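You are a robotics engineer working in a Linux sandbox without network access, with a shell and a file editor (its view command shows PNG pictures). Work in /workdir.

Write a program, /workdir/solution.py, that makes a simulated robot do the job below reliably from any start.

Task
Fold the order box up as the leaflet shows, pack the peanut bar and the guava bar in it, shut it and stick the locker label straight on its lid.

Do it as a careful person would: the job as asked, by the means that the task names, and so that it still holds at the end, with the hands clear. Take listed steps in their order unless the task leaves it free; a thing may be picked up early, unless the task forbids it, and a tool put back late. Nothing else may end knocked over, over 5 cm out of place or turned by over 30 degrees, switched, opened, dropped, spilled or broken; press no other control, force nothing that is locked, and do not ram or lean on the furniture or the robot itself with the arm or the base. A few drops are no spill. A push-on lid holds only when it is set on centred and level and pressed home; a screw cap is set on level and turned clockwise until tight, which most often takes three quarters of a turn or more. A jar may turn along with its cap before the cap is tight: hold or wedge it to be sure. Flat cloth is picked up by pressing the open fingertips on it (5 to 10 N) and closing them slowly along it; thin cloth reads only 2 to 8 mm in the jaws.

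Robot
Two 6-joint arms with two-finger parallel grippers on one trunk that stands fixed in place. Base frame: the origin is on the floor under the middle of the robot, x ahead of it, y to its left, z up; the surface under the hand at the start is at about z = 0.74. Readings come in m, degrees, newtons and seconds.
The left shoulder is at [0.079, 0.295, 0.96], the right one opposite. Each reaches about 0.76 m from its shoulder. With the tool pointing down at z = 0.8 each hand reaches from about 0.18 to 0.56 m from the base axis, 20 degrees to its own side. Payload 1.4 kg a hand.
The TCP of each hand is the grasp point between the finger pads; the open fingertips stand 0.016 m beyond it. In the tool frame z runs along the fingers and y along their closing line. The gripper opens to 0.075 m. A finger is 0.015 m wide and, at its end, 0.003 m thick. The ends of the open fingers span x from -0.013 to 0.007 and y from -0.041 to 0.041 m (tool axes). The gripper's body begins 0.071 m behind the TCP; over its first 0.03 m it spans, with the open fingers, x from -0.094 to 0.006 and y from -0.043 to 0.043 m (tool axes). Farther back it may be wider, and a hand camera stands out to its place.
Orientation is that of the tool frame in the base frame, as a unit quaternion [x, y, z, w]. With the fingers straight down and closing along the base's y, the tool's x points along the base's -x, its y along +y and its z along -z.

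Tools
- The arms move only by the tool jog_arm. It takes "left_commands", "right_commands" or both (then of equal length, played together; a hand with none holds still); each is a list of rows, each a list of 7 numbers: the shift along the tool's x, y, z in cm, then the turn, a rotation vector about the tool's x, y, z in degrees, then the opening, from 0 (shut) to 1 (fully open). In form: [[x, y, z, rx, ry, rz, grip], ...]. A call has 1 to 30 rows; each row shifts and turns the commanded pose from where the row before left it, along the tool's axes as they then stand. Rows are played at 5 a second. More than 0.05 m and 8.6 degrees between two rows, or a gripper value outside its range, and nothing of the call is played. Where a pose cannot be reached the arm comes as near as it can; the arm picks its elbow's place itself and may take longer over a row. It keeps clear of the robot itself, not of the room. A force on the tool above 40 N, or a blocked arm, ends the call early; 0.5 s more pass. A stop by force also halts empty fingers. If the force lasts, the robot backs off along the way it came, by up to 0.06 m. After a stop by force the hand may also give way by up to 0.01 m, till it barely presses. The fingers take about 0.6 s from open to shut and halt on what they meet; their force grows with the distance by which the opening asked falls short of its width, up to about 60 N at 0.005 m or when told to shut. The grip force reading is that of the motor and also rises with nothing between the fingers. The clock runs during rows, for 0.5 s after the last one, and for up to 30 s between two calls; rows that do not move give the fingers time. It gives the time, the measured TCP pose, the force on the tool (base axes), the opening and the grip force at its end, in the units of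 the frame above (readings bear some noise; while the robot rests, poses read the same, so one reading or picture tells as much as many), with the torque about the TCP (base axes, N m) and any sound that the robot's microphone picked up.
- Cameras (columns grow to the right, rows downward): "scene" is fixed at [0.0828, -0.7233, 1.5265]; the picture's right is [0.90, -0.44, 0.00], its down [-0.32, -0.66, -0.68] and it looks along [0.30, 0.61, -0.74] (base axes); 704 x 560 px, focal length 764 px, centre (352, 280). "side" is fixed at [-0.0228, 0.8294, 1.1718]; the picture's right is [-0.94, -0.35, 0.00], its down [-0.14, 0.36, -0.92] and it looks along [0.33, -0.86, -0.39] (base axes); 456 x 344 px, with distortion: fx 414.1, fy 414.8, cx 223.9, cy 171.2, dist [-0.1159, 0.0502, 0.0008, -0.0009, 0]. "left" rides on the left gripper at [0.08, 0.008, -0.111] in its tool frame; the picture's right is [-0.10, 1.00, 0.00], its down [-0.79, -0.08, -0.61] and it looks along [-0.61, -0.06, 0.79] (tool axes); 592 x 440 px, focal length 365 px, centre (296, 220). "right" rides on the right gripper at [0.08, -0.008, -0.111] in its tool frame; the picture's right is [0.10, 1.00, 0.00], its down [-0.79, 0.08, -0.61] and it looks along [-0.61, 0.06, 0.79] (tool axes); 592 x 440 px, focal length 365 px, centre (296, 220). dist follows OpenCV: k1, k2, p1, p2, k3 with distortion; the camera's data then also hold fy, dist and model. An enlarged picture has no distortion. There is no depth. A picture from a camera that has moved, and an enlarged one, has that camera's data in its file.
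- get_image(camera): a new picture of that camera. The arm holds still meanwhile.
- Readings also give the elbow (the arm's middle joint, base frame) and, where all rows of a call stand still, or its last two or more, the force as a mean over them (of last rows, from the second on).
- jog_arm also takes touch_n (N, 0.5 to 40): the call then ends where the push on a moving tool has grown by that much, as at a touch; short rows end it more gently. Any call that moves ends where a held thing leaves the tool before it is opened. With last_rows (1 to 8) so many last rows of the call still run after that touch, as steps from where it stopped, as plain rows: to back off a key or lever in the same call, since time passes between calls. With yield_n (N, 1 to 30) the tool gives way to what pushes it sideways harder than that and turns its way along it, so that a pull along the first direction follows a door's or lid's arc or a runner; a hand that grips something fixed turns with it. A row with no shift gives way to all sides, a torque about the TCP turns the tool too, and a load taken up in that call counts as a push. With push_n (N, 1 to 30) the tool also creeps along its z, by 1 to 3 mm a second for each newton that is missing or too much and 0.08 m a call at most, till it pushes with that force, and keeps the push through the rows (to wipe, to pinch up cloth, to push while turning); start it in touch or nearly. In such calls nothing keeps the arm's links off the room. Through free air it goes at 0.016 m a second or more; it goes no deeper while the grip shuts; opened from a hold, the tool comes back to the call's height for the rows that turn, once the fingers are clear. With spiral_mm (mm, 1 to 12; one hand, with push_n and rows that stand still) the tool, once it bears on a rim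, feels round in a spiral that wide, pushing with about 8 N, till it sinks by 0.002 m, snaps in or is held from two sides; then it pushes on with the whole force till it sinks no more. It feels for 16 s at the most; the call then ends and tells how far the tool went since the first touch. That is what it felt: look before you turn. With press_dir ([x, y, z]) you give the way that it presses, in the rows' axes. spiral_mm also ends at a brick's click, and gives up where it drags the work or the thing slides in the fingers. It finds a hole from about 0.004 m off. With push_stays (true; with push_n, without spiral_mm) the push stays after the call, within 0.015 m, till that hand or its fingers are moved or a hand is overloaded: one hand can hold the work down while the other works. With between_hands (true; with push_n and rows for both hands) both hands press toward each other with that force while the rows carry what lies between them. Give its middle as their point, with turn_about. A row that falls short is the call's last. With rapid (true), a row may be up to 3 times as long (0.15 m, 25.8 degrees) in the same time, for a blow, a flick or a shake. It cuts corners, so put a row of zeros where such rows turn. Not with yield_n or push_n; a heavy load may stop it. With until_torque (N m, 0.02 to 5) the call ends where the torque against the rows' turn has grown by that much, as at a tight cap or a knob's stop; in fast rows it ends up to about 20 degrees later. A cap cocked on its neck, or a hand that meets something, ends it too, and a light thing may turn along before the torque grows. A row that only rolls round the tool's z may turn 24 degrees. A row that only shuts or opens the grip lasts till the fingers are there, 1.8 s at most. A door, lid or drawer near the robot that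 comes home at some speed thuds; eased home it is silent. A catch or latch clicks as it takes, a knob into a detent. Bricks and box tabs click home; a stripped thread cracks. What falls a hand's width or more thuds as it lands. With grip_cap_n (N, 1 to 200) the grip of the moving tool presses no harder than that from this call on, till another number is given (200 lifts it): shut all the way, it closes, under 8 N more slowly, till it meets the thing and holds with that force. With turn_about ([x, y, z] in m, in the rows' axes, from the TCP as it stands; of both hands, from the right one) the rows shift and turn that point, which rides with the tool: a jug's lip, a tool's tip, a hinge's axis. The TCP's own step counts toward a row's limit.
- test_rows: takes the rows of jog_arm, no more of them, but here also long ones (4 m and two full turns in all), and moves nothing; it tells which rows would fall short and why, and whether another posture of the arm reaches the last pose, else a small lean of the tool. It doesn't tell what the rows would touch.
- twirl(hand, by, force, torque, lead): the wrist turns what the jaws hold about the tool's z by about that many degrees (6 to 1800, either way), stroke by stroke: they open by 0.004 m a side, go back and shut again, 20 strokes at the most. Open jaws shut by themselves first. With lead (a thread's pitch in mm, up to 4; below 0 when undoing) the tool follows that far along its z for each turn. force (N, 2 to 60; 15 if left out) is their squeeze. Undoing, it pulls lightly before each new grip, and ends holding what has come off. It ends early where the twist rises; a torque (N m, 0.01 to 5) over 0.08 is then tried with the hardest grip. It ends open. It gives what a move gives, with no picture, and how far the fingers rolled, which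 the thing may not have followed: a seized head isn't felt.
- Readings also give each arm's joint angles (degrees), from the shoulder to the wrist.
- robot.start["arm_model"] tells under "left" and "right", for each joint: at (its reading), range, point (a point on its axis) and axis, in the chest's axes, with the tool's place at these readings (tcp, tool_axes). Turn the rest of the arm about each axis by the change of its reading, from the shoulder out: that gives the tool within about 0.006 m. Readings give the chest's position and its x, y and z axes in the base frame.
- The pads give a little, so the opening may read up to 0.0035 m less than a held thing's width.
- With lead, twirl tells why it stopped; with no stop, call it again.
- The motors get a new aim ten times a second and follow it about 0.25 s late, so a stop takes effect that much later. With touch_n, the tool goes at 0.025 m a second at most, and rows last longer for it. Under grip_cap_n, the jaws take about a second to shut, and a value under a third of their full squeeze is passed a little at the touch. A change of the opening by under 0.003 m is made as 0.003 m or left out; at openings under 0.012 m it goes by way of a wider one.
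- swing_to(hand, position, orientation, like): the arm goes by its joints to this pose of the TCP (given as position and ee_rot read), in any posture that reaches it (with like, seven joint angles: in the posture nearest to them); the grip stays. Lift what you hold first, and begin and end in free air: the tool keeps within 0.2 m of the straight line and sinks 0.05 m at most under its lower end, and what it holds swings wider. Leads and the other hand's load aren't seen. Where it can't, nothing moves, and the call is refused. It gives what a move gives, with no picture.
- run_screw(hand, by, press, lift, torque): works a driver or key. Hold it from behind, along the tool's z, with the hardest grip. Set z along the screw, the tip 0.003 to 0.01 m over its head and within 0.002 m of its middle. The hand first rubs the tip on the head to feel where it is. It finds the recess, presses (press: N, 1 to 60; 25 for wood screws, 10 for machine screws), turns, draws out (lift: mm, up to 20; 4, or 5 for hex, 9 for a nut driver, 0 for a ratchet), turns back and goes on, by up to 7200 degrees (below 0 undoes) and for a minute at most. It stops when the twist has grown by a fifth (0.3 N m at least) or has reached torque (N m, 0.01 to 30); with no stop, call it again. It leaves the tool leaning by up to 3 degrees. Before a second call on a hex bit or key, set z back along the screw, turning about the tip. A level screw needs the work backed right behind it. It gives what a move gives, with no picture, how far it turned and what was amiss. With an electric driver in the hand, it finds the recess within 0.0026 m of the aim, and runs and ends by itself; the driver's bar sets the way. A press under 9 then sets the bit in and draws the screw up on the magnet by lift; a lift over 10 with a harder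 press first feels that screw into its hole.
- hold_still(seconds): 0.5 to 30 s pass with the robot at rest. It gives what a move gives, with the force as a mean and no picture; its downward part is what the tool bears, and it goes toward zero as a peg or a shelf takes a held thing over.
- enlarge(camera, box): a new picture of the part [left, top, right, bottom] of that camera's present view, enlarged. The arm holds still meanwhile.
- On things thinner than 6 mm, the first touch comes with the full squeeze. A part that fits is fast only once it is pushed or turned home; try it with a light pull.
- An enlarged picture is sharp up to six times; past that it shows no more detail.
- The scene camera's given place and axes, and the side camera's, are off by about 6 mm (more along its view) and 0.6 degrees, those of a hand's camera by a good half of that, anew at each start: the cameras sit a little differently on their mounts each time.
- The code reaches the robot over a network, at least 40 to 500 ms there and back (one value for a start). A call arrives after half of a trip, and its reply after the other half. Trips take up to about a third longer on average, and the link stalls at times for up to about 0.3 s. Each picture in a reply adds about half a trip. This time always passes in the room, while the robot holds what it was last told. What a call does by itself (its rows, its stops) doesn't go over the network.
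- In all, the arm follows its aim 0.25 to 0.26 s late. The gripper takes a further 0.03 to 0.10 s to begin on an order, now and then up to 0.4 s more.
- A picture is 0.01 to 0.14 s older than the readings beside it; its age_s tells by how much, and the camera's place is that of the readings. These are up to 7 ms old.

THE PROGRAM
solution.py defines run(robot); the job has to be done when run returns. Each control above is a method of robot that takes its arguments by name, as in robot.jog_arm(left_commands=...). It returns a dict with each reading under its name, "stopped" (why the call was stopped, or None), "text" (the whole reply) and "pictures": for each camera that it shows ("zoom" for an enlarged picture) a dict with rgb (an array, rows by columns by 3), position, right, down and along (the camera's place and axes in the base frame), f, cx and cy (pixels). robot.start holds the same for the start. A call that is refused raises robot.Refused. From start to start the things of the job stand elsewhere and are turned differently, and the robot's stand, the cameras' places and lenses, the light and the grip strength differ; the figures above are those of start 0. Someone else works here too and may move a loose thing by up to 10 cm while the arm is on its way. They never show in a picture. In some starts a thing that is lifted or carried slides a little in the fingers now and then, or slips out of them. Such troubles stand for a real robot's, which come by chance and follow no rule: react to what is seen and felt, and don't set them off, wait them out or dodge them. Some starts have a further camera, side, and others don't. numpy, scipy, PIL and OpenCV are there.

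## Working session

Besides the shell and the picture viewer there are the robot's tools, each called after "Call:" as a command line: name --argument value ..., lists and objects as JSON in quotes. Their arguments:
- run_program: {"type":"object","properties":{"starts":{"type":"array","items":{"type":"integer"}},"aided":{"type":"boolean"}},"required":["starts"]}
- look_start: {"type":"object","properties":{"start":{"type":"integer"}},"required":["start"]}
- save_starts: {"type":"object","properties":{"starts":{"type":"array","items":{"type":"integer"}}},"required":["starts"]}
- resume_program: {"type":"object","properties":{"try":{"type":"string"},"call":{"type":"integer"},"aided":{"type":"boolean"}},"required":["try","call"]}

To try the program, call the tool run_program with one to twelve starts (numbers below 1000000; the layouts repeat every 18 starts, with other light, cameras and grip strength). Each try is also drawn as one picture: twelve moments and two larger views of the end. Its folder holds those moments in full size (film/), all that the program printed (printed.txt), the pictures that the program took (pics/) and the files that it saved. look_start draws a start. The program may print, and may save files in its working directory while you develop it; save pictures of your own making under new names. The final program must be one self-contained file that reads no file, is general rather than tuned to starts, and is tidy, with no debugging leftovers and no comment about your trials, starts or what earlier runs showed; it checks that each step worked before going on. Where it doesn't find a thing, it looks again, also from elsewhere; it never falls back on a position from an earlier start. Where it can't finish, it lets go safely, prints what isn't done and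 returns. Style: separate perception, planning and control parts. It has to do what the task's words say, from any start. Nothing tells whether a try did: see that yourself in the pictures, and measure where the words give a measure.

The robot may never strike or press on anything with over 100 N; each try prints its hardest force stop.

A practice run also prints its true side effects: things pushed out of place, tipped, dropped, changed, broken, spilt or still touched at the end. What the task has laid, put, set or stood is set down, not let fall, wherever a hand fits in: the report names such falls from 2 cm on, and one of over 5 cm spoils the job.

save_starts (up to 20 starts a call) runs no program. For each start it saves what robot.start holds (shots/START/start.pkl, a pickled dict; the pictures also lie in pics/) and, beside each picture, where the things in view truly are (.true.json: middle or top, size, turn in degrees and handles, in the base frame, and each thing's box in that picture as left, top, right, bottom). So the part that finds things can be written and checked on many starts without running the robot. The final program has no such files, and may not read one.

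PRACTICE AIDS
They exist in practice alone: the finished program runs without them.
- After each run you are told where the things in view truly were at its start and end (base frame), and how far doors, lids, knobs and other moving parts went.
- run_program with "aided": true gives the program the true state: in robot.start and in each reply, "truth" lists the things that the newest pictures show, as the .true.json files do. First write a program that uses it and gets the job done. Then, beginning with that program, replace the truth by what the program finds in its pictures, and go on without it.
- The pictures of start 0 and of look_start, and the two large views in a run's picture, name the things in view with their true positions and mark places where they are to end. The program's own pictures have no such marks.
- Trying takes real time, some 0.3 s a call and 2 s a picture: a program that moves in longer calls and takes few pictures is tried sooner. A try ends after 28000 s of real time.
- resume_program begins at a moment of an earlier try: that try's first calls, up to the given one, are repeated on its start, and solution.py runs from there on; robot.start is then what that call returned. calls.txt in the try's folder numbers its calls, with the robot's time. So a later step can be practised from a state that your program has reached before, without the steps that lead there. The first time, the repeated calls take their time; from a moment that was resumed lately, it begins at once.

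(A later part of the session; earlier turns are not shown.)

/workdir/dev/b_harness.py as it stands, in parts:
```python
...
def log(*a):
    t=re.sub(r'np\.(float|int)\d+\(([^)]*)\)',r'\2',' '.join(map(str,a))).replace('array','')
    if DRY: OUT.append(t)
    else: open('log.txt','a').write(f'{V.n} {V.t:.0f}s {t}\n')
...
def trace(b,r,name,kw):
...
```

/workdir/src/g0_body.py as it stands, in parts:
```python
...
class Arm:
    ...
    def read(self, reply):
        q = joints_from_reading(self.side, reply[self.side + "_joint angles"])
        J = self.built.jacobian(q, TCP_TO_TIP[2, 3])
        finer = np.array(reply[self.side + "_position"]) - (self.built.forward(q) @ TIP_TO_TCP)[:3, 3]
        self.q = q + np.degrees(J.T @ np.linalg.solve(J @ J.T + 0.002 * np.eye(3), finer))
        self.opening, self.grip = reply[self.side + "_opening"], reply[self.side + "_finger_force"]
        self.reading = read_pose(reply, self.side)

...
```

```bash
cd /workdir && grep -E "^13 " runs/119_start162/trace.txt | sed -n '14,40p' | cut -c1-220; grep -nE "^(47|48|49|50|51)[0-9] " runs/119_start162/log.txt | cut -c1-330; cat dev/b_harness.py | head -90
```

```text
13 465 r2 |L -4,87,32 e1,-3,2 p0,0,0 f1,0,-1 F-0,-3,4 o36/0
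13 466 r2 |L -6,89,29 e-1,-1,-1 p0,0,0 f1,-0,-1 F-1,-1,2 o36/0
13 467 r4 |L -6,90,29 e-1,1,-1 p0,0,0 f1,-0,-0 F-1,-0,2 o9/35
13 468 r2 |L -10,90,26 e-5,0,-4 p0,0,-12 f0,0,-11 F-1,-0,14 o9/35
13 472 r26 |L -9,89,26 e-4,-0,-4 p0,-1,-12 f-0,-1,-11 F-0,0,15 o9/35 |R -8,-77,87 e2,5,2 p-0,2,-2 f-0,1,-2 F0,-0,6 o28/0 || ro=90 rt=36 ri=14
13 474 r11 |L -9,89,26 e-4,-0,-4 p-0,-1,-12 f-0,-1,-11 F-2,-0,13 o9/35 |R -9,-79,47 e1,1,-0 p0,3,-4 f0,3,-4 F-4,-7,6 o32/2 || ro=90 rt=99 ri=14
13 476 dwell |R -9,-79,47 e1,1,-0 p0,3,-4 f0,3,-4 F-2,-7,4 o32/2 || ro=90 rt=99 ri=14
13 478 r13 |L -6,91,29 e-1,2,-1 p-0,-1,-12 f-0,-1,-12 F-0,0,3 o9/35 |R -9,-87,5 e1,3,-1 p0,1,0 f-0,1,1 F-0,-0,-1 o10/0 || ro=90 rt=80 ri=100
13 482 r3 |L -9,91,26 e-4,2,-4 p0,0,-12 f-0,0,-11 F2,2,4 o9/35 |R -9,-89,24 e1,1,2 p0,0,0 f0,-0,-1 F-0,-0,-4 o14/0 || ro=90 rt=81 ri=98
13 484 r4 |R -9,-89,26 e1,1,4 p0,0,0 f1,0,-2 F-2,0,-0 o9/26 || ro=90 rt=82 ri=99
13 486 r13 |L -7,92,28 e-2,2,-2 p0,0,-12 f0,-0,-11 F-2,1,2 o9/35 |R -12,-90,5 e-2,0,0 p0,0,0 f1,0,-1 F-1,0,4 o13/0 || ro=90 rt=83 ri=97
13 490 r2 |L -9,90,27 e-4,1,-3 p0,0,-12 f0,0,-11 F3,-1,8 o9/36 |R -12,-90,4 e0,1,0 p0,0,0 f0,-0,0 F-2,-1,1 o10/0 || ro=90 rt=83 ri=97
13 492 r4 |R -12,-92,5 e0,-2,1 p0,0,0 f0,0,-1 F0,-0,-0 o28/0 || ro=90 rt=83 ri=96
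13 494 r1 |R -12,-92,5 e0,-2,1 p0,0,0 f0,0,-1 F-2,-0,-0 o28/0 || ro=90 rt=83 ri=96
13 496 r10 |L -9,90,27 e-4,1,-3 p0,0,-12 f0,0,-11 F2,0,10 o9/35 |R -29,-90,73 e3,-0,3 p0,0,0 f0,0,-1 F-0,-1,-4 o28/0 || ro=90 rt=83 ri=96
13 498 r2 |L -5,90,30 e-0,1,-0 p0,0,0 f0,-0,0 F1,0,-0 o9/35
13 499 r4 |L -3,89,31 e2,-0,1 p0,0,0 f-1,0,1 F1,0,-0 o36/0
13 500 r1 |L -3,89,31 e2,-0,1 p0,0,0 f-1,0,1 F1,0,0 o36/0
13 501 r7 |L -3,88,84 e2,-1,2 p0,0,0 f-0,0,-0 F0,1,-5 o36/0
13 510 r4 |R -12,-88,66 e0,-1,-0 p0,0,0 f0,0,-0 F1,-1,3 o0/46
13 511 r6 |R -13,-87,59 e-1,0,-1 p0,0,-16 f-0,-0,-16 F2,1,20 o0/46 || ro=90 rt=90 ri=89
13 513 dwell |R -13,-87,59 e-1,0,-2 p0,0,-16 f-0,-0,-16 F2,0,19 o0/46 || ro=90 rt=90 ri=89
13 515 r7 |R -11,-87,87 e1,-0,2 p0,0,0 f0,0,-1 F0,-0,-4 o0/46 || ro=90 rt=90 ri=89
79:471 898s    look 0.92 box 404,33,-0.1
80:478 921s   >> heard: click, click
81:478 921s   >> stopped in row 13 (right hand): the held thing left the tool; the commanded pose is now the measured one
82:480 922s    regain right 1,3,-1 
83:481 923s    regain left -1,2,-1 
84:486 930s   >> stopped in row 13 (right hand): the force on the tool passed its limit at 80 N (the readings are from after th
85:488 931s    regain right -2,0,0 
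86:489 932s    regain left -2,2,-2 
87:489 932s   FAIL a move stopped in row 13 (right hand): the force on the tool passed its limit at 80 N (the readings are from after the stop); the commanded pose is now the measured one ['roll_side', 'latch', 'lead', 'follow', '_play']
88:506 954s    look 0.87 rbe=90(!77) ro=90 rt=83 ri=96
89:506 954s  # top_presses R 10 c0.5 
90:509 960s    look 0.90 rbe=90(!81)
ROBOT=None; RESUME=None; OVERRIDE=False; STOP=None; DEVTRIES=None; WATCH={}; TRACE={}
class D: pass
def dev_init():
    global V; V=D(); V.n=0; V.t=0; V.fresh=0; V.truth={}; V.G=None; V.looks=[]; V.pics=[]; V.places={}; V.shown={}; V.stage=0; V.tb=None
def log(*a):
    t=re.sub(r'np\.(float|int)\d+\(([^)]*)\)',r'\2',' '.join(map(str,a))).replace('array','')
    if DRY: OUT.append(t)
    else: open('log.txt','a').write(f'{V.n} {V.t:.0f}s {t}\n')
OUT=[]
def note(r):
    for t in r.get('truth') or []: V.truth[t['name']]=dict(t,n=V.n)
    V.t=r.get('t',V.t)
def patch(cls,name):
    old=getattr(cls,name)
    def deco(f): setattr(cls,name,lambda *a,**k:f(old,*a,**k))
    return deco
@patch(Body,'call')
def _(old,s,name,**kw):
    V.n+=1
    if DRY:
        for a in s.arms.values(): a.q=a.aimed_q.copy(); a.opening=a.aimed_opening; a.grip=3.
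        V.t+=.7+.2*len(kw.get('left_commands') or kw.get('right_commands') or [])+kw.get('seconds',0)
        return dict(stopped=None,text='')
    if name not in('get_image','enlarge'): V.fresh=V.n
    r=old(s,name,**kw); note(r)
    if name=='enlarge': p=r['pictures']['zoom']; V.pics.append((V.n,kw['camera'],p['f'],p['cx'],p['cy']))
    elif 'left_position' in r:
        for l in r['text'].split('\n'):
            if l and not l.startswith(('t:','left_','right_','chest','left joints','right joints','stops so')): log('  >>',l[:110])
        if name in('jog_arm','hold_still') and V.stage and any(f.name=='lead' for f in traceback.extract_stack()): trace(s,r,name,kw)
    return r
def trace(b,r,name,kw):
    w=JOB.world; t=f'{V.stage} {V.n} '+('dwell' if name=='hold_still' else 'r%d'%len(kw.get('left_commands') or kw['right_commands'])); work=JOB.hands.last_way[0]
    for x,a in b.arms.items():
        if x+'_commands' in kw or name=='hold_still' and x==work: t+=f" |{x[0].upper()} {rr(apply(inv(w.box),a.tip[:3,3])*1e3)} e{rr((a.tip-a.aim)[:3,3]*1e3)} p{rr(a.push)} f{rr(a.exerted())} F{rr(r[x+'_force'])} o{a.opening*1e3:.0f}/{a.grip:.0f}"
    names=TRACE.get(V.stage)
    if names and work and (name=='hold_still' or work+'_commands' in kw) and w.worked:
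        JOB.eyes.view('side' if work=='left' and 'side' in JOB.eyes.fixed else 'scene',around(b.arms[work].tip[:3,3]+.02*Z,.075)); B,A=trueangles(w)
        t+=' || '+' '.join(f'{ab(n)}={A[n]:.0f}' for n in A if ab(n) in names.split())+('' if B is None or apart(V.G@B,w.box)<.003 else ' B'+dpose(V.G@B,w.box))
    open('trace.txt','a').write(t+'\n')
@patch(Body,'regain')
def _(old,s,side):
    a=s.arms[side]; e=rr((a.tip-a.aim)[:3,3]*1e3); r=old(s,side); log('   regain',side,e,'' if r else 'REFUSED'); return r
def fresh(n): return V.truth.get(n,{'n':-1})['n']>=V.fresh
def truebox(w):
    T=V.truth
    if not fresh('order box'): return None,0
    b=T['order box']; a=b['yaw']+90; c=np.array(b['centre']); A=[];Bq=[]; tip=np.degrees(np.arcsin(np.clip((c[2]-.7415)/.0565,0,1))) if b['tilt']>2 and V.stage<=3 else 0.
    if tip and b['tilt']<40: tip=b['tilt']
    f=lambda u:.0565+(u-.0565)*cos(tip)
    if w.box is not None: a0=yawof(w.box); a=a0+wrap(a-a0,180)
    for n,p in (('left outer wall',(0,.0932)),('right outer wall',(0,-.0932)),('front wall',(-.0565,0)),('back wall',(.0565,0))):
        if fresh('order box '+n): A.append(p); Bq.append(T['order box '+n]['pivot'][:2])
    A=np.array(A+[(0,0.)]);A[:,0]=f(A[:,0]);Bq=np.array(Bq+[c[:2]])
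    if len(A)>3:
        a0,b0=A-A.mean(0),Bq-Bq.mean(0); a2=np.degrees(np.arctan2((a0[:,0]*b0[:,1]-a0[:,1]*b0[:,0]).sum(),(a0*b0).sum())); a+=np.clip(wrap(a2-a),-.5,.5)
    R=rot(Z,a); return pose(R,[*(Bq-A@R[:2,:2].T).mean(0),.7415]),tip
def trueangles(w):
    B,tip=truebox(w); A={k:V.truth['order box '+v]['now'] for k,v in TN.items() if fresh('order box '+v)}
    if B is not None: A['bottom']=tip
    if 'back' in A: A['back']-=tip
    return B,A
def truething(n):
    t=V.truth.get({'label':'locker label'}.get(n,n))
    return None if not t else (np.eye(4) if V.G is None else V.G)@pose(rot(Z,t['yaw']+90),t['centre'])
dpose=lambda A,B,p=360:rr([*((A-B)[:2,3]*1e3),wrap(yawof(A)-yawof(B),p)],1)
bstr=lambda B:f'{B[0,3]*1e3:.0f},{B[1,3]*1e3:.0f},{yawof(B):.1f}'
@patch(Eyes,'view')
def _(old,s,camera,*a,**k):
    v=old(s,camera,*a,**k); v.rec=dict(pic=V.pics[-1],run=os.path.basename(os.getcwd()),place=v.place,white=s.white[camera],doubt=v.doubt); V.places[V.n]=v.place; V.views.append(v) if hasattr(V,'views') else 0; return v
@patch(Fit,'support')
def _(old,s,*a):
    r=old(s,*a)
    if not a and 'V' in globals(): V.sup=r
    return r
@patch(Eyes,'look')
def _(old,s,*a,**k):
    w=s.world
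    if DRY: w.worked={}; return 0.
    rec=dict(box=w.box,angles=dict(w.angles),worked=dict(w.worked),fast=set(w.fast),k=k,stage=V.stage,arms={x:(m.true_joints,m.opening,m.model.values) for x,m in s.body.arms.items()}); V.views=[]; err=None; t0=time.process_time()
    try: d=old(s,*a,**k)
    except Failure as e: err=e; d=0.
    B,A=trueangles(w); rec.update(n=V.n,views=[v.rec for v in V.views],est=(w.box,dict(w.angles))); del V.views; t=''; bad=False
    if B is not None and V.G is not None:
        B=V.G@B; bad=apart(B,w.box)>.005; t=f' E{dpose(w.box,B)}'*int(apart(B,w.box)>.0025); tl=V.truth['order box']['tilt']; t+=f' TILT{tl}'*(tl>1)
    rec['true']=(B if V.G is not None else None,A); V.looks.append(rec)
    for n in NAMES:
        e=w.angles[n]; x=A.get(n); wrong=x is not None and abs(e-x)>(12 if n.endswith(('top','inner')) else 5)
        if wrong or abs((e if x is None else x)-V.shown.get(n,0))>(1.5 if n in('front','back') else 2.5): t+=f' {ab(n)}={e:.0f}?' if x is None else f' {ab(n)}={x:.0f}'+f'(!{e:.0f})'*int(wrong); V.shown[n]=e if x is None else x
        if wrong and OVERRIDE: w.angles[n]=x
```

```bash
cd /workdir && cat > tmp/clk.py <<'E'
import glob,re,sys
for run in sys.argv[1:]:
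  for d in sorted(glob.glob(f'runs/{run}_start*')):
    try: L=open(d+'/log.txt').read().split('\n'); T=open(d+'/trace.txt').read().split('\n')
    except: continue
    heard={int(l.split()[0]):l.split('heard:')[1].strip() for l in L if 'heard:' in l}
    stops={int(l.split()[0]):re.search(r'limit at (\d+)',l)[1] for l in L if '>>' in l and 'limit at' in l}
    for st in ('12','13'):
        side='L' if st=='12' else 'R'
        rows=[l for l in T if l.startswith(st+' ') and '|'+side in l]
        k=[i for i,l in enumerate(rows) if 'dwell' in l]
        if not k: continue
        out=[]
        for l in rows[k[0]+1:k[0]+9]:
            n=int(l.split()[1]); m=re.search(r'\|'+side+r' (\S+) e(\S+) p(\S+) f\S+ F\S+ o(\S+)',l)
            a=re.findall(r'[lr][ti]=(\d+)',l)
            h=''.join('['+heard[x].replace('click','C').replace(', ','')+']' for x in (n-1,n) if x in heard)+''.join('!'+stops[x] for x in (n-1,n) if x in stops)
            out.append(f"{l.split()[2]} z{m[1].split(',')[2]} o{m[4]}{h}"+(f" {'/'.join(a)}" if len(out)<1 else ''))
            if int(m[1].split(',')[2])>60: break
        print(d[-8:].replace('start',''),st,' | '.join(out[:-1]))
E
python3 tmp/clk.py 119 112 107
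```

```text
150 12 r13 z5 o21/5!40 78/91 | r3 z5 o13/0 | r3 z23 o16/0 | r4 z23 o9/31[CC] | r13 z4 o10/0 | r4 z5 o30/0 | r1 z5 o30/0
150 13 r13 z5 o9/5 71/109 | r3 z24 o16/0 | r4 z24 o9/19 | r13 z4 o13/0[CC]!42 | r2 z4 o10/1 | r4 z5 o28/0 | r1 z5 o28/0
154 12 r12 z6 o9/6 72/109 | r3 z24 o16/0 | r4 z23 o10/5 | r13 z4 o10/5[CC] | r4 z6 o30/0 | r1 z6 o30/0
154 13 r14 z5 o9/6 70/110 | r3 z25 o16/0 | r4 z25 o10/5 | r13 z3 o10/4[CC] | r4 z4 o30/0 | r1 z4 o30/0
155 12 r14 z6 o11/6 70/109 | r4 z23 o17/0 | r4 z23 o9/26 | r13 z5 o10/0[CC] | r4 z5 o30/0 | r1 z5 o30/0
155 13 r14 z8 o10/2 69/109 | r2 z26 o16/0 | r4 z26 o10/6 | r13 z7 o9/35[CC]!40 | r2 z8 o10/1 | r4 z8 o23/0 | r1 z8 o23/0
158 12 r12 z6 o19/6!51 76/94 | r2 z6 o10/0[CC] | r3 z23 o16/0 | r4 z23 o10/7 | r13 z5 o10/7 | r4 z5 o29/0 | r1 z5 o29/0
158 13 r12 z6 o10/5 69/109 | r3 z24 o14/0 | r4 z24 o9/23 | r13 z5 o10/0[CC] | r4 z5 o30/0 | r1 z5 o30/0
159 12 r13 z7 o11/5 70/108 | r3 z24 o17/0 | r4 z24 o9/19 | r13 z5 o10/0[CC] | r4 z7 o30/0 | r1 z7 o30/0
159 13 r12 z8 o10/6 69/109 | r3 z23 o14/0 | r4 z23 o9/22 | r13 z5 o13/0[CC]!44 | r2 z5 o10/0 | r4 z5 o28/0 | r1 z5 o28/0
161 12 r13 z7 o12/0 69/109 | r3 z23 o14/0 | r4 z22 o9/21 | r13 z4 o10/0[CC] | r4 z4 o30/0 | r1 z4 o30/0
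161 13 r13 z5 o9/3 75/105 | r3 z27 o17/0 | r4 z27 o9/29[CC] | r13 z5 o13/0!81 | r2 z4 o10/1 | r4 z5 o28/0 | r1 z5 o28/0
162 12 r12 z5 o9/4 76/104 | r3 z23 o16/0 | r4 z22 o10/5[CC] | r13 z4 o10/5 | r4 z5 o30/0 | r1 z5 o30/0
162 13 r13 z5 o10/0[CC] 80/100 | r3 z24 o14/0 | r4 z26 o9/26 | r13 z5 o13/0!80 | r2 z4 o10/0 | r4 z5 o28/0 | r1 z5 o28/0
163 12 r13 z4 o9/4 79/102 | r3 z22 o17/0[CC] | r4 z22 o9/27 | r13 z4 o13/0!49 | r3 z4 o10/0 | r4 z5 o28/0 | r1 z5 o28/0
163 13 r13 z7 o9/45 74/106 | r2 z28 o16/0 | r4 z28 o9/10 | r13 z5 o10/0[CC] | r4 z5 o30/0 | r1 z5 o30/0
164 12 r13 z5 o9/18 71/109 | r3 z23 o16/0 | r4 z23 o9/7[CC] | r13 z5 o10/0 | r4 z6 o30/0 | r1 z6 o30/0
164 13 r12 z6 o9/4 73/107 | r3 z24 o16/0 | r4 z24 o9/4 | r13 z4 o9/5[CC] | r4 z5 o30/0 | r1 z5 o30/0
170 12 r14 z5 o10/3 69/109 | r3 z24 o17/0 | r4 z24 o9/24 | r13 z3 o13/0[CC]!54 | r3 z3 o10/0 | r4 z4 o28/0 | r1 z4 o28/0
170 13 r12 z6 o10/5 69/110 | r3 z23 o16/0 | r4 z24 o10/7 | r13 z2 o10/5[CC] | r4 z3 o30/0 | r1 z3 o30/0
116 12 r15 z25 o16/0 70/108 | r4 z25 o9/7 | r13 z4 o9/8[CC] | r4 z5 o30/0 | r1 z5 o30/0
116 13 r15 z23 o16/0 70/107 | r4 z23 o10/6 | r13 z4 o10/6 | r4 z4 o29/0 | r1 z4 o29/0
118 12 r17 z22 o14/0[CC] 80/99 | r4 z21 o9/23 | r13 z18 o9/24 | r4 z19 o30/0 | r1 z19 o30/0
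118 13 r16 z25 o16/0 70/108 | r4 z25 o9/8 | r13 z4 o9/4[CC] | r4 z5 o30/0 | r1 z5 o30/0
120 12 r17 z21 o14/0[CC] 81/99 | r4 z21 o9/10 | r13 z5 o9/5 | r4 z5 o30/0 | r1 z5 o30/0
120 13 r16 z22 o16/0 70/109 | r4 z24 o10/7 | r13 z4 o9/4[CC] | r4 z5 o30/0 | r1 z5 o30/0
126 12 r16 z5 o12/0[CC] 80/99 | r4 z24 o16/0 | r4 z24 o9/32 | r13 z23 o9/32 | r4 z25 o30/0 | r1 z25 o30/0
126 13 r15 z25 o16/0 70/107 | r4 z25 o9/7 | r13 z5 o9/8[CC] | r4 z5 o30/0 | r1 z5 o30/0
127 12 r15 z22 o17/0[CC] 80/99 | r4 z22 o9/26 | r13 z19 o9/26 | r4 z4 o30/0 | r1 z4 o30/0
127 13 r17 z26 o16/0[CC] 80/99 | r4 z26 o10/6 | r13 z4 o10/4 | r4 z5 o30/0 | r1 z5 o30/0
128 12 r15 z24 o16/0 70/107 | r4 z23 o10/6 | r13 z4 o9/29[CC] | r4 z5 o30/0 | r1 z5 o30/0
128 13 r16 z24 o16/0 70/109 | r4 z25 o10/6 | r13 z4 o9/4[CC] | r4 z5 o30/0 | r1 z5 o30/0
129 12 r16 z22 o16/0 69/109 | r4 z23 o9/32 | r13 z22 o9/33 | r4 z6 o30/0!40 | r1 z6 o30/0 | r9 z59 o30/0
129 13 r15 z25 o16/0 70/108 | r4 z24 o9/10 | r13 z22 o9/33[CC] | r4 z4 o30/0 | r1 z4 o30/0
131 12 r15 z23 o16/0 70/107 | r4 z23 o10/7 | r13 z4 o9/6[CC] | r4 z4 o30/0 | r1 z4 o30/0
131 13 r17 z24 o15/0[CC] 80/99 | r4 z25 o9/10 | r13 z4 o9/8 | r4 z5 o30/0 | r1 z5 o30/0
133 12 r15 z23 o16/0 70/108 | r4 z23 o9/9 | r13 z4 o9/5[CC] | r4 z5 o30/0 | r1 z5 o30/0
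133 13 r16 z9 o12/0[CC] 80/99 | r3 z24 o15/0 | r4 z24 o9/10 | r13 z4 o9/4 | r4 z5 o30/0 | r1 z5 o30/0
137 12 r16 z4 o10/3 71/108 | r4 z22 o16/0[CC] | r4 z22 o9/7 | r13 z4 o9/7 | r4 z5 o30/0 | r1 z5 o30/0
137 13 r17 z24 o16/0 70/109 | r4 z23 o9/23 | r13 z21 o9/23[CC] | r4 z5 o30/0 | r1 z5 o30/0
140 12 r15 z23 o16/0 69/109 | r4 z23 o9/5 | r13 z5 o10/5[CC] | r4 z6 o30/0 | r1 z6 o30/0
140 13 r15 z24 o16/0 70/107 | r4 z24 o9/7 | r13 z4 o9/8[CC] | r4 z5 o30/0 | r1 z5 o30/0
103 12 r16 z23 o16 70/107 | r4 z24 o10 | r13 z5 o10[CC] | r4 z5 o30 | r1 z5 o30
103 13 r15 z24 o16 70/107 | r4 z25 o9 | r13 z4 o9[CC] | r4 z5 o30 | r1 z5 o30
105 12 r17 z22 o16 69/109 | r4 z22 o9 | r13 z8 o9[CC] | r4 z9 o30 | r1 z9 o30
105 13 r17 z23 o14[CC] 80/99 | r4 z23 o9 | r13 z11 o9 | r4 z13 o30 | r1 z13 o30
106 12 r16 z5 o10 69/109 | r4 z24 o14 | r4 z24 o9 | r13 z19 o9[CC] | r4 z4 o30 | r1 z4 o30
106 13 r17 z24 o16 70/109 | r4 z25 o9 | r13 z19 o9[CC] | r4 z3 o30 | r1 z3 o30
109 12 r15 z6 o10 79/100 | r3 z24 o16[CC] | r4 z24 o9 | r13 z5 o9 | r4 z5 o30 | r1 z5 o30
109 13 r17 z26 o16 69/109 | r4 z27 o10 | r13 z6 o9[CC] | r4 z7 o30 | r1 z7 o30
110 12 r15 z23 o16 70/108 | r4 z23 o11 | r13 z4 o11 | r4 z5 o30 | r1 z5 o30
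110 13 r15 z25 o16 70/109 | r4 z24 o10 | r13 z5 o10 | r4 z5 o30 | r1 z5 o30
113 12 r17 z21 o14 69/109 | r4 z21 o9 | r13 z18 o9[CC] | r4 z5 o30 | r1 z5 o30
113 13 r16 z24 o16 70/109 | r4 z25 o10 | r13 z4 o10 | r4 z4 o30 | r1 z4 o30
117 12 r16 z24 o16 70/108 | r4 z24 o10 | r13 z4 o9 | r4 z4 o30 | r1 z4 o30
117 13 r16 z24 o17 70/108 | r4 z24 o9 | r13 z18 o9[CC] | r4 z4 o30 | r1 z4 o30
118 12 r15 z24 o17[CC] 80/99 | r4 z24 o9 | r13 z15 o9 | r4 z15 o30 | r1 z15 o30
118 13 r17 z25 o14 70/109 | r4 z26 o9 | r13 z23 o9[CC] | r4 z4 o30 | r1 z4 o30
125 12 r15 z4 o19!40 74/97 | r5 z23 o16 | r4 z24 o10[CC] | r13 z3 o10 | r4 z3 o29 | r1 z3 o29
125 13 r17 z23 o16[CC] 80/99 | r4 z24 o9 | r13 z3 o9 | r4 z4 o30 | r1 z4 o30
_94 12 r15 z22 o16 70/108 | r4 z23 o9 | r13 z5 o9[CC] | r4 z5 o30 | r1 z5 o30
_94 13 r17 z24 o16 80/99 | r4 z25 o9[CC] | r13 z25 o9 | r4 z5 o30 | r1 z5 o30
```

```bash
cd /workdir && grep -h "limit at" runs/119_start158/log.txt runs/119_start150/log.txt runs/107_start125/log.txt | cut -c1-120; grep -E "^12 " runs/119_start158/trace.txt | grep -A3 dwell | head -4| cut -c1-220; echo; for s in 157 159 161; do echo "--- $s"; grep -E "^(1|15) " runs/119_start$s/trace.txt | grep -B3 -A1 -E "o(3|4|5)[0-9]/" | tail -22 | cut -c1-120; done
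```

```text
462 818s   >> stopped in row 11 (right hand): the force on the tool passed its limit at 51 N (the readings are from afte
444 822s   >> stopped in row 11 (right hand): the force on the tool passed its limit at 40 N (the readings are from afte
548 990s   >> stopped in row 13 (right hand): the force on the tool passed its limit at 42 N (the readings are from afte
551 992s   FAIL a move stopped in row 13 (right hand): the force on the tool passed its limit at 42 N (the readings are 
460 792s   >> stopped in row 11 (right hand): the force on the tool passed its limit at 40 N (the readings are from afte
12 460 dwell |L -10,78,46 e-0,-1,-1 p0,-3,-4 f0,-3,-3 F-3,6,4 o31/3 || lo=90 lt=99 li=20
12 462 r12 |L -8,79,6 e2,-11,0 p0,-1,0 f1,-2,-0 F-1,4,0 o19/6 |R -1,-95,6 e-1,-1,1 p-0,1,-18 f0,1,-19 F-2,-0,4 o61/0 || lo=89 lt=76 li=94
12 466 r2 |L -8,81,6 e2,-9,0 p0,-1,0 f-0,-1,1 F-2,2,-0 o10/0 |R -1,-96,5 e-1,-3,1 p-0,1,-18 f0,1,-15 F0,1,3 o61/0 || lo=90 lt=80 li=99 B1.4,-5.7,0.3
12 470 r3 |L -9,86,23 e1,-5,1 p0,0,0 f-0,1,0 F6,-4,-4 o16/0 |R -3,-95,4 e-3,-2,-1 p0,0,-18 f0,0,-14 F-3,-6,20 o61/0 || lo=90 lt=80 li=99 B1.4,-5.7,0.3

--- 157
1 69 r2 |L -199,268,18 e3,-1,2 p0,0,0 f-0,-0,-1 F0,-0,-4 o50/6
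1 71 r7 |L -194,452,-1 e-4,1,-4 p0,0,0 f0,-1,2 F-0,-1,1 o50/7
1 72 r4 |L -194,452,-1 e-4,2,-4 p0,0,0 f0,-1,2 F-1,0,3 o75/0
--
1 74 r7 |L -190,456,55 e1,3,2 p0,0,0 f0,-0,-1 F-0,-2,-4 o75/0
1 83 r8 |L 42,260,24 e-1,0,-1 p0,0,0 f-0,0,0 F-13,5,2 o75/0
1 84 r5 |L 47,259,-1 e-2,0,-1 p0,0,0 f-0,0,1 F-13,5,1 o75/0
1 89 r2 |L 51,260,18 e1,-1,3 p0,0,0 f0,0,-1 F-2,0,-3 o48/0
1 90 r1 |L 55,259,24 e3,-2,5 p0,0,0 f0,0,-1 F-2,0,-3 o48/0
1 91 r4 |L 55,260,24 e3,-2,6 p0,0,0 f0,0,-2 F2,-1,-3 o63/0
--
1 102 r2 |L 46,257,28 e-0,-3,-1 p0,0,0 f0,0,0 F12,-6,-2 o75/0
1 103 r2 |L 45,261,32 e1,1,4 p0,0,0 f0,0,-1 F14,-6,-2 o75/0
1 104 r5 |L 52,261,5 e1,1,0 p0,0,0 f0,-0,-0 F-14,5,1 o75/0
1 109 r2 |L 54,261,23 e3,-0,3 p0,0,0 f1,-0,-1 F1,0,-3 o48/0
1 110 r1 |L 57,261,26 e2,-1,4 p0,0,0 f1,-0,-1 F-13,5,1 o48/0
1 111 r4 |L 56,261,24 e2,-0,1 p0,0,0 f1,-0,-1 F-13,5,1 o63/0
--
1 113 r8 |L 40,261,84 e2,0,3 p0,0,0 f0,0,-1 F12,-6,0 o63/0
1 121 r8 |L 44,260,28 e-1,-1,-1 p0,0,0 f0,-0,0 F-13,5,1 o75/0
1 122 r5 |L 50,262,5 e-1,1,-0 p0,0,0 f-0,-0,0 F-12,5,1 o75/0
1 127 r2 |L 52,263,24 e1,-0,4 p0,0,0 f0,-0,-1 F-1,-0,-5 o48/0
--- 159
1 116 dwell |L -46,-55,69 e-0,-4,6 p0,0,0 f0,0,-2 F-11,6,2 o2/50
1 117 r6 |L -40,-53,99 e-2,-3,0 p0,0,0 f1,0,-0 F7,-7,-0 o2/50 |R 90,-78,-3 e-9,-1,-8 p0,0,-18 f1,-0,-17 F-1,-1,21 o0/39
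1 118 r9 |R 100,-74,53 e1,3,8 p0,0,0 f1,1,-2 F0,-1,-4 o0/38
1 125 r26 |L -85,-56,63 e1,-6,5 p0,0,0 f1,0,-2 F1,-2,-3 o40/0
1 126 r1 |L -88,-54,70 e1,-4,4 p0,0,0 f1,0,-2 F2,-1,-4 o40/0
15 626 r9 |L 175,326,19 e-1,-0,1 p0,0,0 f0,-0,-0 F-8,-0,3 o73/0
15 627 r6 |L 191,328,2 e1,1,3 p0,0,0 f1,-0,-1 F-11,0,6 o73/0
15 632 r2 |L 194,329,17 e3,1,4 p0,0,0 f0,-0,-1 F-1,0,-4 o48/0
15 633 r1 |L 195,329,19 e1,-0,2 p0,0,0 f0,-0,-1 F1,2,-4 o48/0
15 634 r4 |L 196,329,20 e2,-0,2 p0,0,0 f0,-0,-0 F0,1,-4 o63/0
--
15 636 r8 |L 158,326,67 e-0,0,2 p0,0,0 f0,-0,-1 F7,0,-3 o63/0
15 645 r8 |L 169,326,26 e-0,-1,0 p0,0,0 f-0,0,-0 F-10,-1,2 o73/0
15 646 r6 |L 181,328,5 e-1,0,0 p0,0,0 f-0,0,-0 F-9,-1,2 o73/0
15 651 r2 |L 186,327,25 e4,-1,6 p0,0,0 f0,0,-1 F-0,1,-4 o47/0
15 652 r1 |L 187,327,27 e1,-1,2 p0,0,0 f0,0,-1 F1,2,-3 o47/0
15 653 r4 |L 189,326,28 e2,-1,3 p0,0,0 f0,0,-1 F0,1,-4 o62/0
--
15 655 r8 |L 156,324,79 e1,-2,2 p0,0,0 f0,0,-1 F9,-0,-2 o62/0
15 664 r9 |L 176,328,20 e-0,0,1 p0,0,0 f0,0,-0 F-8,0,2 o74/0
15 665 r5 |L 190,328,2 e-0,-1,3 p0,0,0 f1,0,-1 F-11,0,5 o74/0
15 670 r2 |L 194,329,21 e4,-0,7 p0,0,0 f1,0,-2 F-1,1,-4 o48/0
--- 161
1 110 r7 |L 27,492,11 e2,-1,4 p0,0,0 f-1,0,-1 F2,0,4 o50/10
1 111 r4 |L 27,493,12 e2,-0,5 p0,0,0 f-1,1,-2 F-0,-1,0 o75/0
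1 112 r1 |L 27,493,12 e2,-0,5 p0,0,0 f-1,1,-2 F-0,0,-1 o75/0
1 113 r7 |L 27,492,59 e2,-1,2 p0,0,0 f-0,0,-1 F-1,1,-3 o75/0
1 137 r11 |R 94,35,-0 e-6,-4,-6 p0,0,-18 f1,1,-18 F-6,-4,22 o0/41
1 142 r4 |L -96,51,6 e-0,1,-1 p0,0,0 f-0,-0,2 F-0,-1,2 o54/0 |R 93,33,-0 e-7,-4,-6 p0,0,-18 f1,0,-18 F-6,-5,23 o0/41
1 143 r26 |L -77,52,51 e3,2,-2 p7,-1,-1 f5,-1,2 F-7,2,-5 o55/3 |R 90,33,-2 e-10,-4,-7 p-3,0,-18 f-3,0,-18 F-0,-2,21 o0/4
1 144 r21 |L -91,48,33 e3,-2,-1 p0,0,0 f-1,0,1 F-5,3,2 o54/0 |R 94,33,0 e-6,-4,-5 p0,0,-18 f1,1,-19 F-2,-2,21 o0/41
1 149 r26 |L -26,50,122 e-4,0,-1 p1,-0,1 f3,-0,-1 F-0,-6,-0 o33/1 |R 93,34,-0 e-7,-4,-5 p-1,0,-18 f0,0,-19 F-3,-3,21 o0/
1 150 r10 |L -3,50,135 e-5,0,-2 p0,0,0 f1,0,-0 F-5,4,-0 o2/54 |R 93,33,-1 e-7,-5,-6 p0,0,-18 f1,0,-19 F0,-0,21 o0/41
--
1 153 dwell |L -48,50,65 e-1,-1,3 p0,0,0 f0,0,-2 F-7,2,3 o2/54
1 154 r6 |L -39,49,99 e-0,-1,-0 p0,0,0 f-0,-0,0 F6,-4,-1 o2/54 |R 93,34,-1 e-7,-4,-6 p0,0,-18 f1,0,-19 F1,-1,21 o0/41
1 155 r9 |R 100,39,53 e1,-0,8 p0,0,0 f1,1,-2 F-0,-1,-4 o0/40
1 161 r18 |L -88,50,66 e2,-1,0 p0,0,0 f-1,0,1 F2,2,-4 o40/0
15 714 r8 |L 117,234,24 e-0,-2,-1 p0,0,0 f-1,-0,1 F-7,0,2 o72/0
15 715 r6 |L 131,235,5 e-0,-1,-0 p0,0,0 f-1,-0,0 F-6,1,2 o72/0
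15 718 r2 |L 130,235,18 e-2,-1,-2 p0,0,0 f0,-0,0 F-1,1,-4 o50/6
15 726 r4 |L -15,31,70 e-8,4,-5 p0,0,0 f1,-0,1 F-0,-1,2 o50/6
15 727 r2 |L -8,27,74 e-1,-0,-2 p0,0,0 f0,0,1 F-2,0,-2 o50/5
15 728 r14 |L 2,31,10 e-2,-1,0 p0,0,0 f2,-0,-2 F-4,2,7 o50/5
15 729 r4 |L 4,30,8 e0,-2,-1 p0,0,0 f-0,1,2 F-3,1,3 o60/0
```

```bash
cd /workdir && sed -n '80,92p' runs/119_start157/calls.txt; sed -n '625,634p' runs/119_start159/calls.txt; sed -n '713,720p' runs/119_start161/calls.txt;  cat exp/e68.py; grep -h -B4 -A1 "isn't in the fingers" runs/112_start128/log.txt runs/112_start131/log.txt | cut -c1-140 | head -40
```

```text
80 127.9 s enlarge
81 132.7 s jog_arm
82 132.9 s enlarge
83 135.4 s jog_arm
84 137.1 s jog_arm
85 138.2 s jog_arm
86 140.0 s jog_arm
87 140.9 s jog_arm
88 142.4 s jog_arm
89 143.6 s jog_arm
90 144.5 s jog_arm
91 146.2 s jog_arm
92 147.1 s jog_arm
625 927.2 s enlarge
626 929.7 s jog_arm
627 931.4 s jog_arm
628 932.4 s jog_arm
629 933.4 s jog_arm
630 934.6 s jog_arm
631 935.6 s jog_arm
632 936.5 s jog_arm
633 937.6 s jog_arm
634 939.1 s jog_arm
713 1163.0 s enlarge
714 1165.4 s jog_arm
715 1167.3 s jog_arm
716 1168.6 s jog_arm
717 1170.2 s jog_arm
718 1171.3 s jog_arm
719 1175.2 s jog_arm
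720 1176.2 s swing_to
def main(job):
    job.attempt(*job.stages()[0]); V.stage=0; w,h=job.world,job.hands; b=h.body; R=np.random.default_rng(V.key)
    def ways(bar):
        m=bar_shifts(bar,[(0,bar)]); return [replace(x,cost=x.cost+3*(x.note[0]!=(-30,0))) for x in m]
    P=[((8,47),),((5,47),),((5,48),)][{116:0,126:1,131:2,118:0,128:1,120:2}[int(os.getcwd().split('start')[-1]) if 'start' in os.getcwd() else KEYS(ROBOT)]]
    for name,plans in (('peanut bar',P),('guava bar',P)):
        try:
            for _ in range(3):
                move,w.bars[name]=job.reach_for(name,w.bars[name],ways,[name]); taking,laying=sections(move); side=move.side; a=h.arms[side]
                h.lead(side,taking[:3]); job.eyes.view(side)
                if np.linalg.norm((truething(name)-w.bars[name])[:2,3])<.009: break
                h.lead(side,taking[1::-1]); w.bars[name]=job.eyes.locate(name,w.bars[name])
        except Failure as e: log('X skip',name,e); continue
        o={p:[] for p in plans}
        for i in range(250):
            cap,ask=p=plans[i%len(plans)]
            if i%7==6: h.lead(side,[Step(shifted(taking[2].tip@pose(rot(Z,R.uniform(-1,1)),(0,R.uniform(-.003,.003),0)),R.uniform(-.001,.004)*Z),.064)])
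            b._move_fingers(side,.058,1,grip_cap_n=cap); q=a.opening*1e3; c=a.command; t=V.t; b._move_fingers(side,ask*MM,2); st=c is not a.command
            o[p].append('%.1f:%.1f/%.1f%s(%.1f)'%(q,a.opening*1e3,a.grip,'!'*st,V.t-t))
            if a.grip<.5: break
        for p in plans:
            if o[p]: log('X',name[0],p[0],p[1],' '.join(o[p]))
        b._move_fingers(side,.075,2); h.lead(side,taking[1::-1])
552 914s    spot scene peanut bar 521,435,-0.1 E0.8,1.3,0.3 z0
553 914s    spot scene guava bar 410,422,-86.2 E1.0,1.4,0.2 z0
553 914s  # bar_packs L (-36, 0) c2.8 rfe:5@11 rt:2@11 ri:2@11
555 918s    spot left peanut bar 520,436,-0.3 E-0.6,2.2,0.1 z-1
562 928s   FAIL the peanut bar isn't in the fingers ['pack', 'carry_bar']
562 928s  #  far rest left -0.1
```

```bash
cd /workdir && cat > solution.py <<'E'
def run(robot):
    def f(o,n,**k):
        r=robot.jog_arm(left_commands=[[0.]*6+[o/75]]*n,**k)
        print(o,n,k,'t',r['t'],'o',r['left_opening'],'g',r['left_finger_force'],r['left_position'],r['stopped'],[l for l in r['text'].split('\n') if not l.startswith(('t:','left_','right_','chest'))])
    print([t for t in robot.start.get('truth',[]) if 'guava' in t['name']])
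    f(58,1,grip_cap_n=200); f(49.6,2)
    r=robot.get_image(camera='left'); print([t for t in r['truth'] if 'guava' in t['name']])
E
grep -n "FULL_GRIP =" src/*.py
```

```text
src/a_geom.py:134:FULL_GRIP = 200.0
```

Call:
resume_program --try "119_start157" --call 84 --aided true

```text
start 157: the program ran to its end; ended at 140 s after 3 calls; force stops 0; side effects: ob guava broken; picture: runs/120_start157/film.png
truly, at the start (base frame, m): order box middle [0.394, -0.121, 0.741], turned -113.0 degrees; peanut bar middle [0.315, 0.206, 0.748], turned -56.0 degrees; order box inside top [0.398, -0.123, 0.743], turned -113.0 degrees; guava bar middle [0.545, 0.093, 0.748], turned -110.0 degrees; locker label middle [0.522, -0.417, 0.815], turned -103.0 degrees; order box right outer wall middle [0.346, -0.234, 0.741], turned to -0.0 degrees (shut 90.0, open 0.0); order box left front ear middle [0.361, 0.017, 0.741], turned to -0.0 degrees (shut 90.0, open 0.0); order box right wall top middle [0.334, -0.264, 0.741], turned to 0.0 degrees (shut 90.0, open 0.0); order box right front ear middle [0.272, -0.194, 0.741], turned to -0.0 degrees (shut 90.0, open 0.0); order box right inner wall middle [0.321, -0.293, 0.741], turned to 0.0 degrees (shut 90.0, open 0.0); order box right back ear middle [0.427, -0.26, 0.741], turned to 0.0 degrees (shut 90.0, open 0.0); order box front wall middle [0.316, -0.088, 0.741], turned to 0.0 degrees (shut 90.0, open 0.0); order box left outer wall middle [0.442, -0.009, 0.741], turned to -0.0 degrees (shut 90.0, open 0.0); order box left wall top middle [0.454, 0.021, 0.741], turned to 0.0 degrees (shut 90.0, open 0.0); order box back wall middle [0.473, -0.155, 0.741], turned to -0.0 degrees (shut 90.0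, open 0.0); order box left inner wall middle [0.467, 0.051, 0.741], turned to 0.0 degrees (shut 90.0, open 0.0)
truly, at the end (base frame, m): order box middle [0.394, -0.121, 0.741], turned -113.0 degrees; peanut bar middle [0.4, 0.366, 0.748], turned -89.0 degrees; order box inside top [0.398, -0.123, 0.743], turned -113.0 degrees; guava bar middle [0.546, 0.094, 0.748], turned -110.0 degrees; locker label middle [0.522, -0.417, 0.815], turned -103.0 degrees; order box left inner wall middle [0.467, 0.051, 0.741], turned to 0.0 degrees (shut 90.0, open 0.0); order box left wall top middle [0.454, 0.021, 0.741], turned to 0.0 degrees (shut 90.0, open 0.0); order box left outer wall middle [0.442, -0.009, 0.741], turned to -0.0 degrees (shut 90.0, open 0.0); order box left back ear middle [0.516, -0.048, 0.741], turned to 0.0 degrees (shut 90.0, open 0.0); order box left front ear middle [0.361, 0.017, 0.741], turned to -0.0 degrees (shut 90.0, open 0.0); order box left lid wing middle [0.591, -0.093, 0.741], turned to 0.0 degrees (shut 90.0, open 0.0); order box right outer wall middle [0.346, -0.234, 0.741], turned to -0.0 degrees (shut 90.0, open 0.0); order box right wall top middle [0.334, -0.264, 0.741], turned to 0.0 degrees (shut 90.0, open 0.0); order box right back ear middle [0.427, -0.26, 0.741], turned to 0.0 degrees (shut 90.0, open 0.0); order box right inner wall middle [0.321, -0.293, 0.741], turned to 0.0 degrees (shut 90.0, open 0.0); order box right front ear middle [0.272, -0.194, 0.741], turned to -0.0 degrees (shut 90.0, open 0.0)
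truly, parts that move: order box right outer wall turns from 90 (shut) to 0 (open) degrees: -0 at the start, -0 to -0 on the way, -0 at the end; order box left front ear turns from 90 (shut) to 0 (open) degrees: -0 at the start, -0 to -0 on the way, -0 at the end; order box right wall top turns from 90 (shut) to 0 (open) degrees: 0 at the start, 0 to 0 on the way, 0 at the end; order box right front ear turns from 90 (shut) to 0 (open) degrees: -0 at the start, -0 to -0 on the way, -0 at the end; order box right inner wall turns from 90 (shut) to 0 (open) degrees: 0 at the start, 0 to 0 on the way, 0 at the end; order box right back ear turns from 90 (shut) to 0 (open) degrees: 0 at the start, 0 to 0 on the way, 0 at the end; order box front wall turns from 90 (shut) to 0 (open) degrees: 0 at the start, 0 to 0 on the way, 0 at the end; order box left outer wall turns from 90 (shut) to 0 (open) degrees: -0 at the start, -0 to -0 on the way, -0 at the end
[{'name': 'guava bar', 'centre': [0.545, 0.093, 0.748], 'size': [0.052, 0.085, 0.017], 'yaw': -110.0, 'tilt': 0, 'foot_top_z': [0.74, 0.757]}]
58 1 {'grip_cap_n': 200} t 138.2 o 0.0579 g 0.0 [0.5408, 0.0978, 0.7585] None ["left joints allow a turn about the tool's z of: [120.0, -120.0]"]
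49.6 2 {} t 140.0 o 0.0498 g 0.0 [0.5412, 0.0968, 0.7589] stopped in row 2 (left hand): the held thing left the tool; the commanded pose is now the measured one ["left joints allow a turn about the tool's z of: [120.0, -120.0]", 'stopped in row 2 (left hand): the held thing left the tool; the commanded pose is now the measured one']
[{'name': 'guava bar', 'centre': [0.546, 0.094, 0.748], 'size': [0.052, 0.085, 0.017], 'yaw': -110.0, 'tilt': 0, 'foot_top_z': [0.74, 0.757]}]
```

```bash
cd /workdir && cat exp/e66.py | sed -n '12,30p'; for r in 111 114 115; do echo "== $r"; grep -h " X " runs/${r}_start*/log.txt | awk '{n=NF; s=""; for(i=3;i<=8&&i<=n;i++) s=s" "$i; print n, s, "...", $(n-1), $n}' | cut -c1-150 | head -26; done
```

```text
        except Failure as e: log('X skip',name,e); continue
        dead=False
        for ask,n in plan:
            o=[]
            for i in range(n):
                h.lead(side,[Step(shifted(taking[2].tip@pose(rot(Z,R.uniform(-1,1)),(0,R.uniform(-.003,.003),0)),R.uniform(-.001,.004)*Z),.064)])
                b._move_fingers(side,.0535,1); p=a.opening*1e3; b._move_fingers(side,.058,1); c=a.command; t=V.t; b._move_fingers(side,ask*MM,2); st=c is not a.command
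                o.append('%.1f:%.1f/%.1f%s(%.1f)'%(p,a.opening*1e3,a.grip,'!'*st,V.t-t))
                if a.grip<.5: dead=True; break
            log('X',name[0],move.note[0][0],ask,' '.join(o))
            if dead: break
        b._move_fingers(side,.075,2); h.lead(side,taking[1::-1])
== 111
55  X 49.8 6,1,-0 48.9/6.5! 49.1/5.8! 48.9/5.7 ... 50.0/3.2 49.4/4.9!
55  X 49.3 7,1,0 48.9/6.2! 49.7/3.6 49.4/4.9! ... 50.0/4.0 49.7/3.6
35  X 48.8 7,1,0 49.4/4.8 49.4/4.7 49.4/4.5 ... 48.6/0.1 48.6/0.1
15  X 48.2 7,0,0 48.6/0.0 48.6/0.0 48.6/0.1 ... 48.6/0.0 48.6/0.2
55  X 49.8 0,5,-2 49.0/6.0! 49.0/5.9! 49.0/5.7! ... 49.0/6.3! 49.3/5.4!
55  X 49.3 -0,-3,4 49.8/4.4 49.8/5.0 49.0/6.3! ... 48.7/6.6! 49.6/3.9
35  X 48.8 -0,-4,6 49.3/5.1 49.3/4.9 49.3/4.6 ... 48.7/7.3! 49.6/4.4
15  X 48.2 0,-4,6 48.4/7.7 48.2/0.0! 48.2/0.1 ... 48.2/0.1 48.2/0.1
55  X 49.8 -4,6,-1 48.1/9.8! 49.0/7.1! 50.2/2.6 ... 49.0/6.7! 50.5/2.7
55  X 49.3 -3,7,-1 49.9/3.8 49.6/4.6 48.7/7.7! ... 48.7/6.1! 48.7/6.3!
35  X 48.8 -4,9,-1 49.3/4.2 49.3/4.5 48.4/7.5! ... 49.3/4.1 48.4/6.9!
15  X 48.2 -4,8,-1 47.3/11.1! 49.0/4.0 48.7/4.8 ... 48.1/7.0! 48.7/4.7
55  X 49.8 -1,5,-2 48.0/9.2! 48.8/5.7 50.4/2.9 ... 49.2/5.6 49.2/5.4!
55  X 49.3 -1,6,-2 49.6/3.7 49.6/4.0 48.8/7.0! ... 49.6/3.5 48.4/6.8!
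35  X 48.8 -1,6,-2 49.2/4.1 48.8/0.1! 48.8/0.0 ... 48.8/0.1 48.8/0.1
15  X 48.2 -1,6,-2 48.8/0.1 48.8/0.0 48.8/0.1 ... 48.8/0.0 48.8/0.0
== 114
35  X 56.0 55.9/0.2(1.2) 56.1 56.1 56.1 ... 8 9
35  X 49.6 49.7/5.3!(1.7) 49.9 49.9 49.9 ... 9 9
35  X 50.5 49.4/6.4(1.3) 49.7 49.7 49.7 ... 8 8
35  X 49.6 49.4/6.5!(1.2) 49.6 49.6 49.6 ... 10 10
35  X 51.2 51.3/1.6(1.2) 51.5 51.5 51.5 ... 9 10
35  X 56.0 55.9/0.0(1.3) 56.1 56.1 56.1 ... 7 8
35  X 49.6 49.1/7.3!(1.1) 49.4 49.4 49.4 ... 8 9
35  X 50.5 50.5/2.7!(1.6) 50.8 50.8 50.8 ... 8 8
35  X 49.6 49.7/5.2!(1.1) 50.0 50.0 50.0 ... 10 10
35  X 51.2 50.0/4.6(0.8) 50.2 50.2 50.2 ... 10 7
35  X 56.0 55.9/0.0(0.8) 56.0 56.0 56.0 ... 9 9
35  X 49.6 49.7/5.3(0.8) 49.9 49.9 49.9 ... 8 9
35  X 50.5 49.7/5.0(1.2) 50.0 50.0 50.0 ... 8 9
35  X 49.6 49.7/5.0(0.8) 50.0 50.0 50.0 ... 8 8
35  X 51.2 49.7/4.7(1.3) 50.1 50.1 50.1 ... 9 9
35  X 56.0 55.9/0.1(0.8) 55.9 55.9 55.9 ... 9 9
35  X 49.6 49.7/5.3!(1.1) 50.0 50.0 50.0 ... 8 9
35  X 50.5 49.4/6.2(1.3) 49.8 49.8 49.8 ... 10 8
35  X 49.6 49.1/7.3(0.8) 49.5 49.5 49.5 ... 8 9
35  X 51.2 51.3/1.8(0.8) 51.5 51.5 51.5 ... 8 8
35  X 56.0 55.9/0.1(1.2) 56.0 56.0 56.0 ... 2 3
35  X 49.6 49.0/6.2(1.3) 49.3 49.3 49.3 ... 5 4
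35  X 50.5 50.6/2.3!(1.5) 50.7 50.7 50.7 ... 4 4
35  X 49.6 49.0/6.1!(1.1) 49.3 49.3 49.3 ... 4 2
35  X 51.2 51.3/1.8(1.3) 51.5 51.6 51.6 ... 2 3
35  X 56.0 55.9/0.2(1.3) 56.0 56.0 56.0 ... 5 5
== 115
46  X p 0 50.3 52.9:50.8/3.9(1.0) 53.7:50.0/6.8(1.4) ... 54.0:50.8/4.0(1.2) 53.7:50.2/0.1!(1.7)
35  X g -30 49.7 52.9:49.4/5.7!(1.7) 53.2:50.2/3.5(1.2) ... 53.2:50.2/4.3(1.2) 53.2:49.7/0.0!(1.3)
39  X p -30 50.3 53.0:50.7/2.9(1.5) 53.8:49.9/7.4!(1.9) ... 53.8:45.2/24.9!(1.4) 53.0:49.9/0.1(1.5)
46  X g -30 49.7 53.0:49.1/5.8!(2.0) 53.4:49.9/3.6(1.6) ... 53.4:49.9/3.7(1.6) 53.0:49.1/6.2!(1.3)
36  X g -30 50.0 53.0:49.1/6.9!(1.9) 53.4:49.5/5.5!(1.3) ... 53.0:49.5/5.5!(1.9) 53.4:50.3/3.2(1.6)
31  X g -30 50.3 53.4:50.7/2.7(1.6) 53.8:49.5/5.0(1.3) ... 53.8:49.5/5.4(1.6) 53.4:50.7/0.1(1.5)
56  X p -30 50.3 53.8:50.5/3.7(1.1) 53.5:49.5/8.2!(1.6) ... 53.5:49.8/9.2!(1.8) 53.8:49.8/7.3!(1.6)
14  X p -30 50.0 53.8:50.5/4.6(1.2) 53.5:50.2/4.7(1.4) ... 53.8:50.5/5.4(1.3) 53.5:50.2/0.1!(1.3)
46  X g -30 49.7 54.1:49.2/7.2!(1.3) 53.1:49.2/6.9!(1.8) ... 53.1:48.8/6.9!(1.1) 53.1:49.2/7.6!(1.3)
24  X g -30 50.0 53.1:50.5/3.3(1.3) 53.5:50.2/4.4(1.3) ... 53.1:48.5/11.2!(1.2) 53.5:49.8/0.2!(1.3)
56  X p 0 50.3 53.1:50.7/3.5(1.3) 53.8:49.8/7.6(1.0) ... 53.8:49.8/6.9!(1.1) 53.9:50.5/3.2(1.3)
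11  X p 0 50.0 53.6:50.5/3.9(1.4) 53.5:49.8/7.1!(1.6) ... 53.6:50.5/4.6(1.2) 53.5:50.0/0.0!(1.2)
46  X g -30 49.7 53.1:49.1/6.4!(1.6) 53.1:49.7/4.8!(1.6) ... 53.3:50.1/3.8(1.2) 53.1:49.4/6.1!(1.1)
36  X g -30 50.0 53.3:49.4/5.5!(1.6) 53.3:49.7/6.4!(1.5) ... 53.8:50.4/3.0(1.2) 53.3:49.6/5.7!(1.6)
16  X g -30 50.3 53.5:50.3/5.0!(1.7) 53.3:49.8/5.9!(1.6) ... 53.1:50.5/2.8(1.0) 53.6:50.8/0.0!(1.7)
28  X p -30 50.3 52.9:50.6/2.9(1.2) 53.6:49.7/6.8!(1.5) ... 53.6:49.9/7.2!(1.5) 53.8:50.6/0.1!(1.1)
46  X g 0 49.7 53.6:49.5/5.3!(1.5) 53.6:50.1/3.5(1.1) ... 53.6:49.0/6.5!(1.0) 53.1:49.2/5.9!(1.5)
36  X g 0 50.0 53.4:49.7/4.7!(1.4) 53.6:50.4/3.2(1.2) ... 53.6:50.1/2.9(1.0) 53.4:49.7/5.4!(1.9)
16  X g 0 50.3 53.6:49.5/5.0(1.3) 53.6:49.7/4.5(1.2) ... 53.6:49.2/5.6(1.0) 53.4:50.6/0.0(1.9)
```

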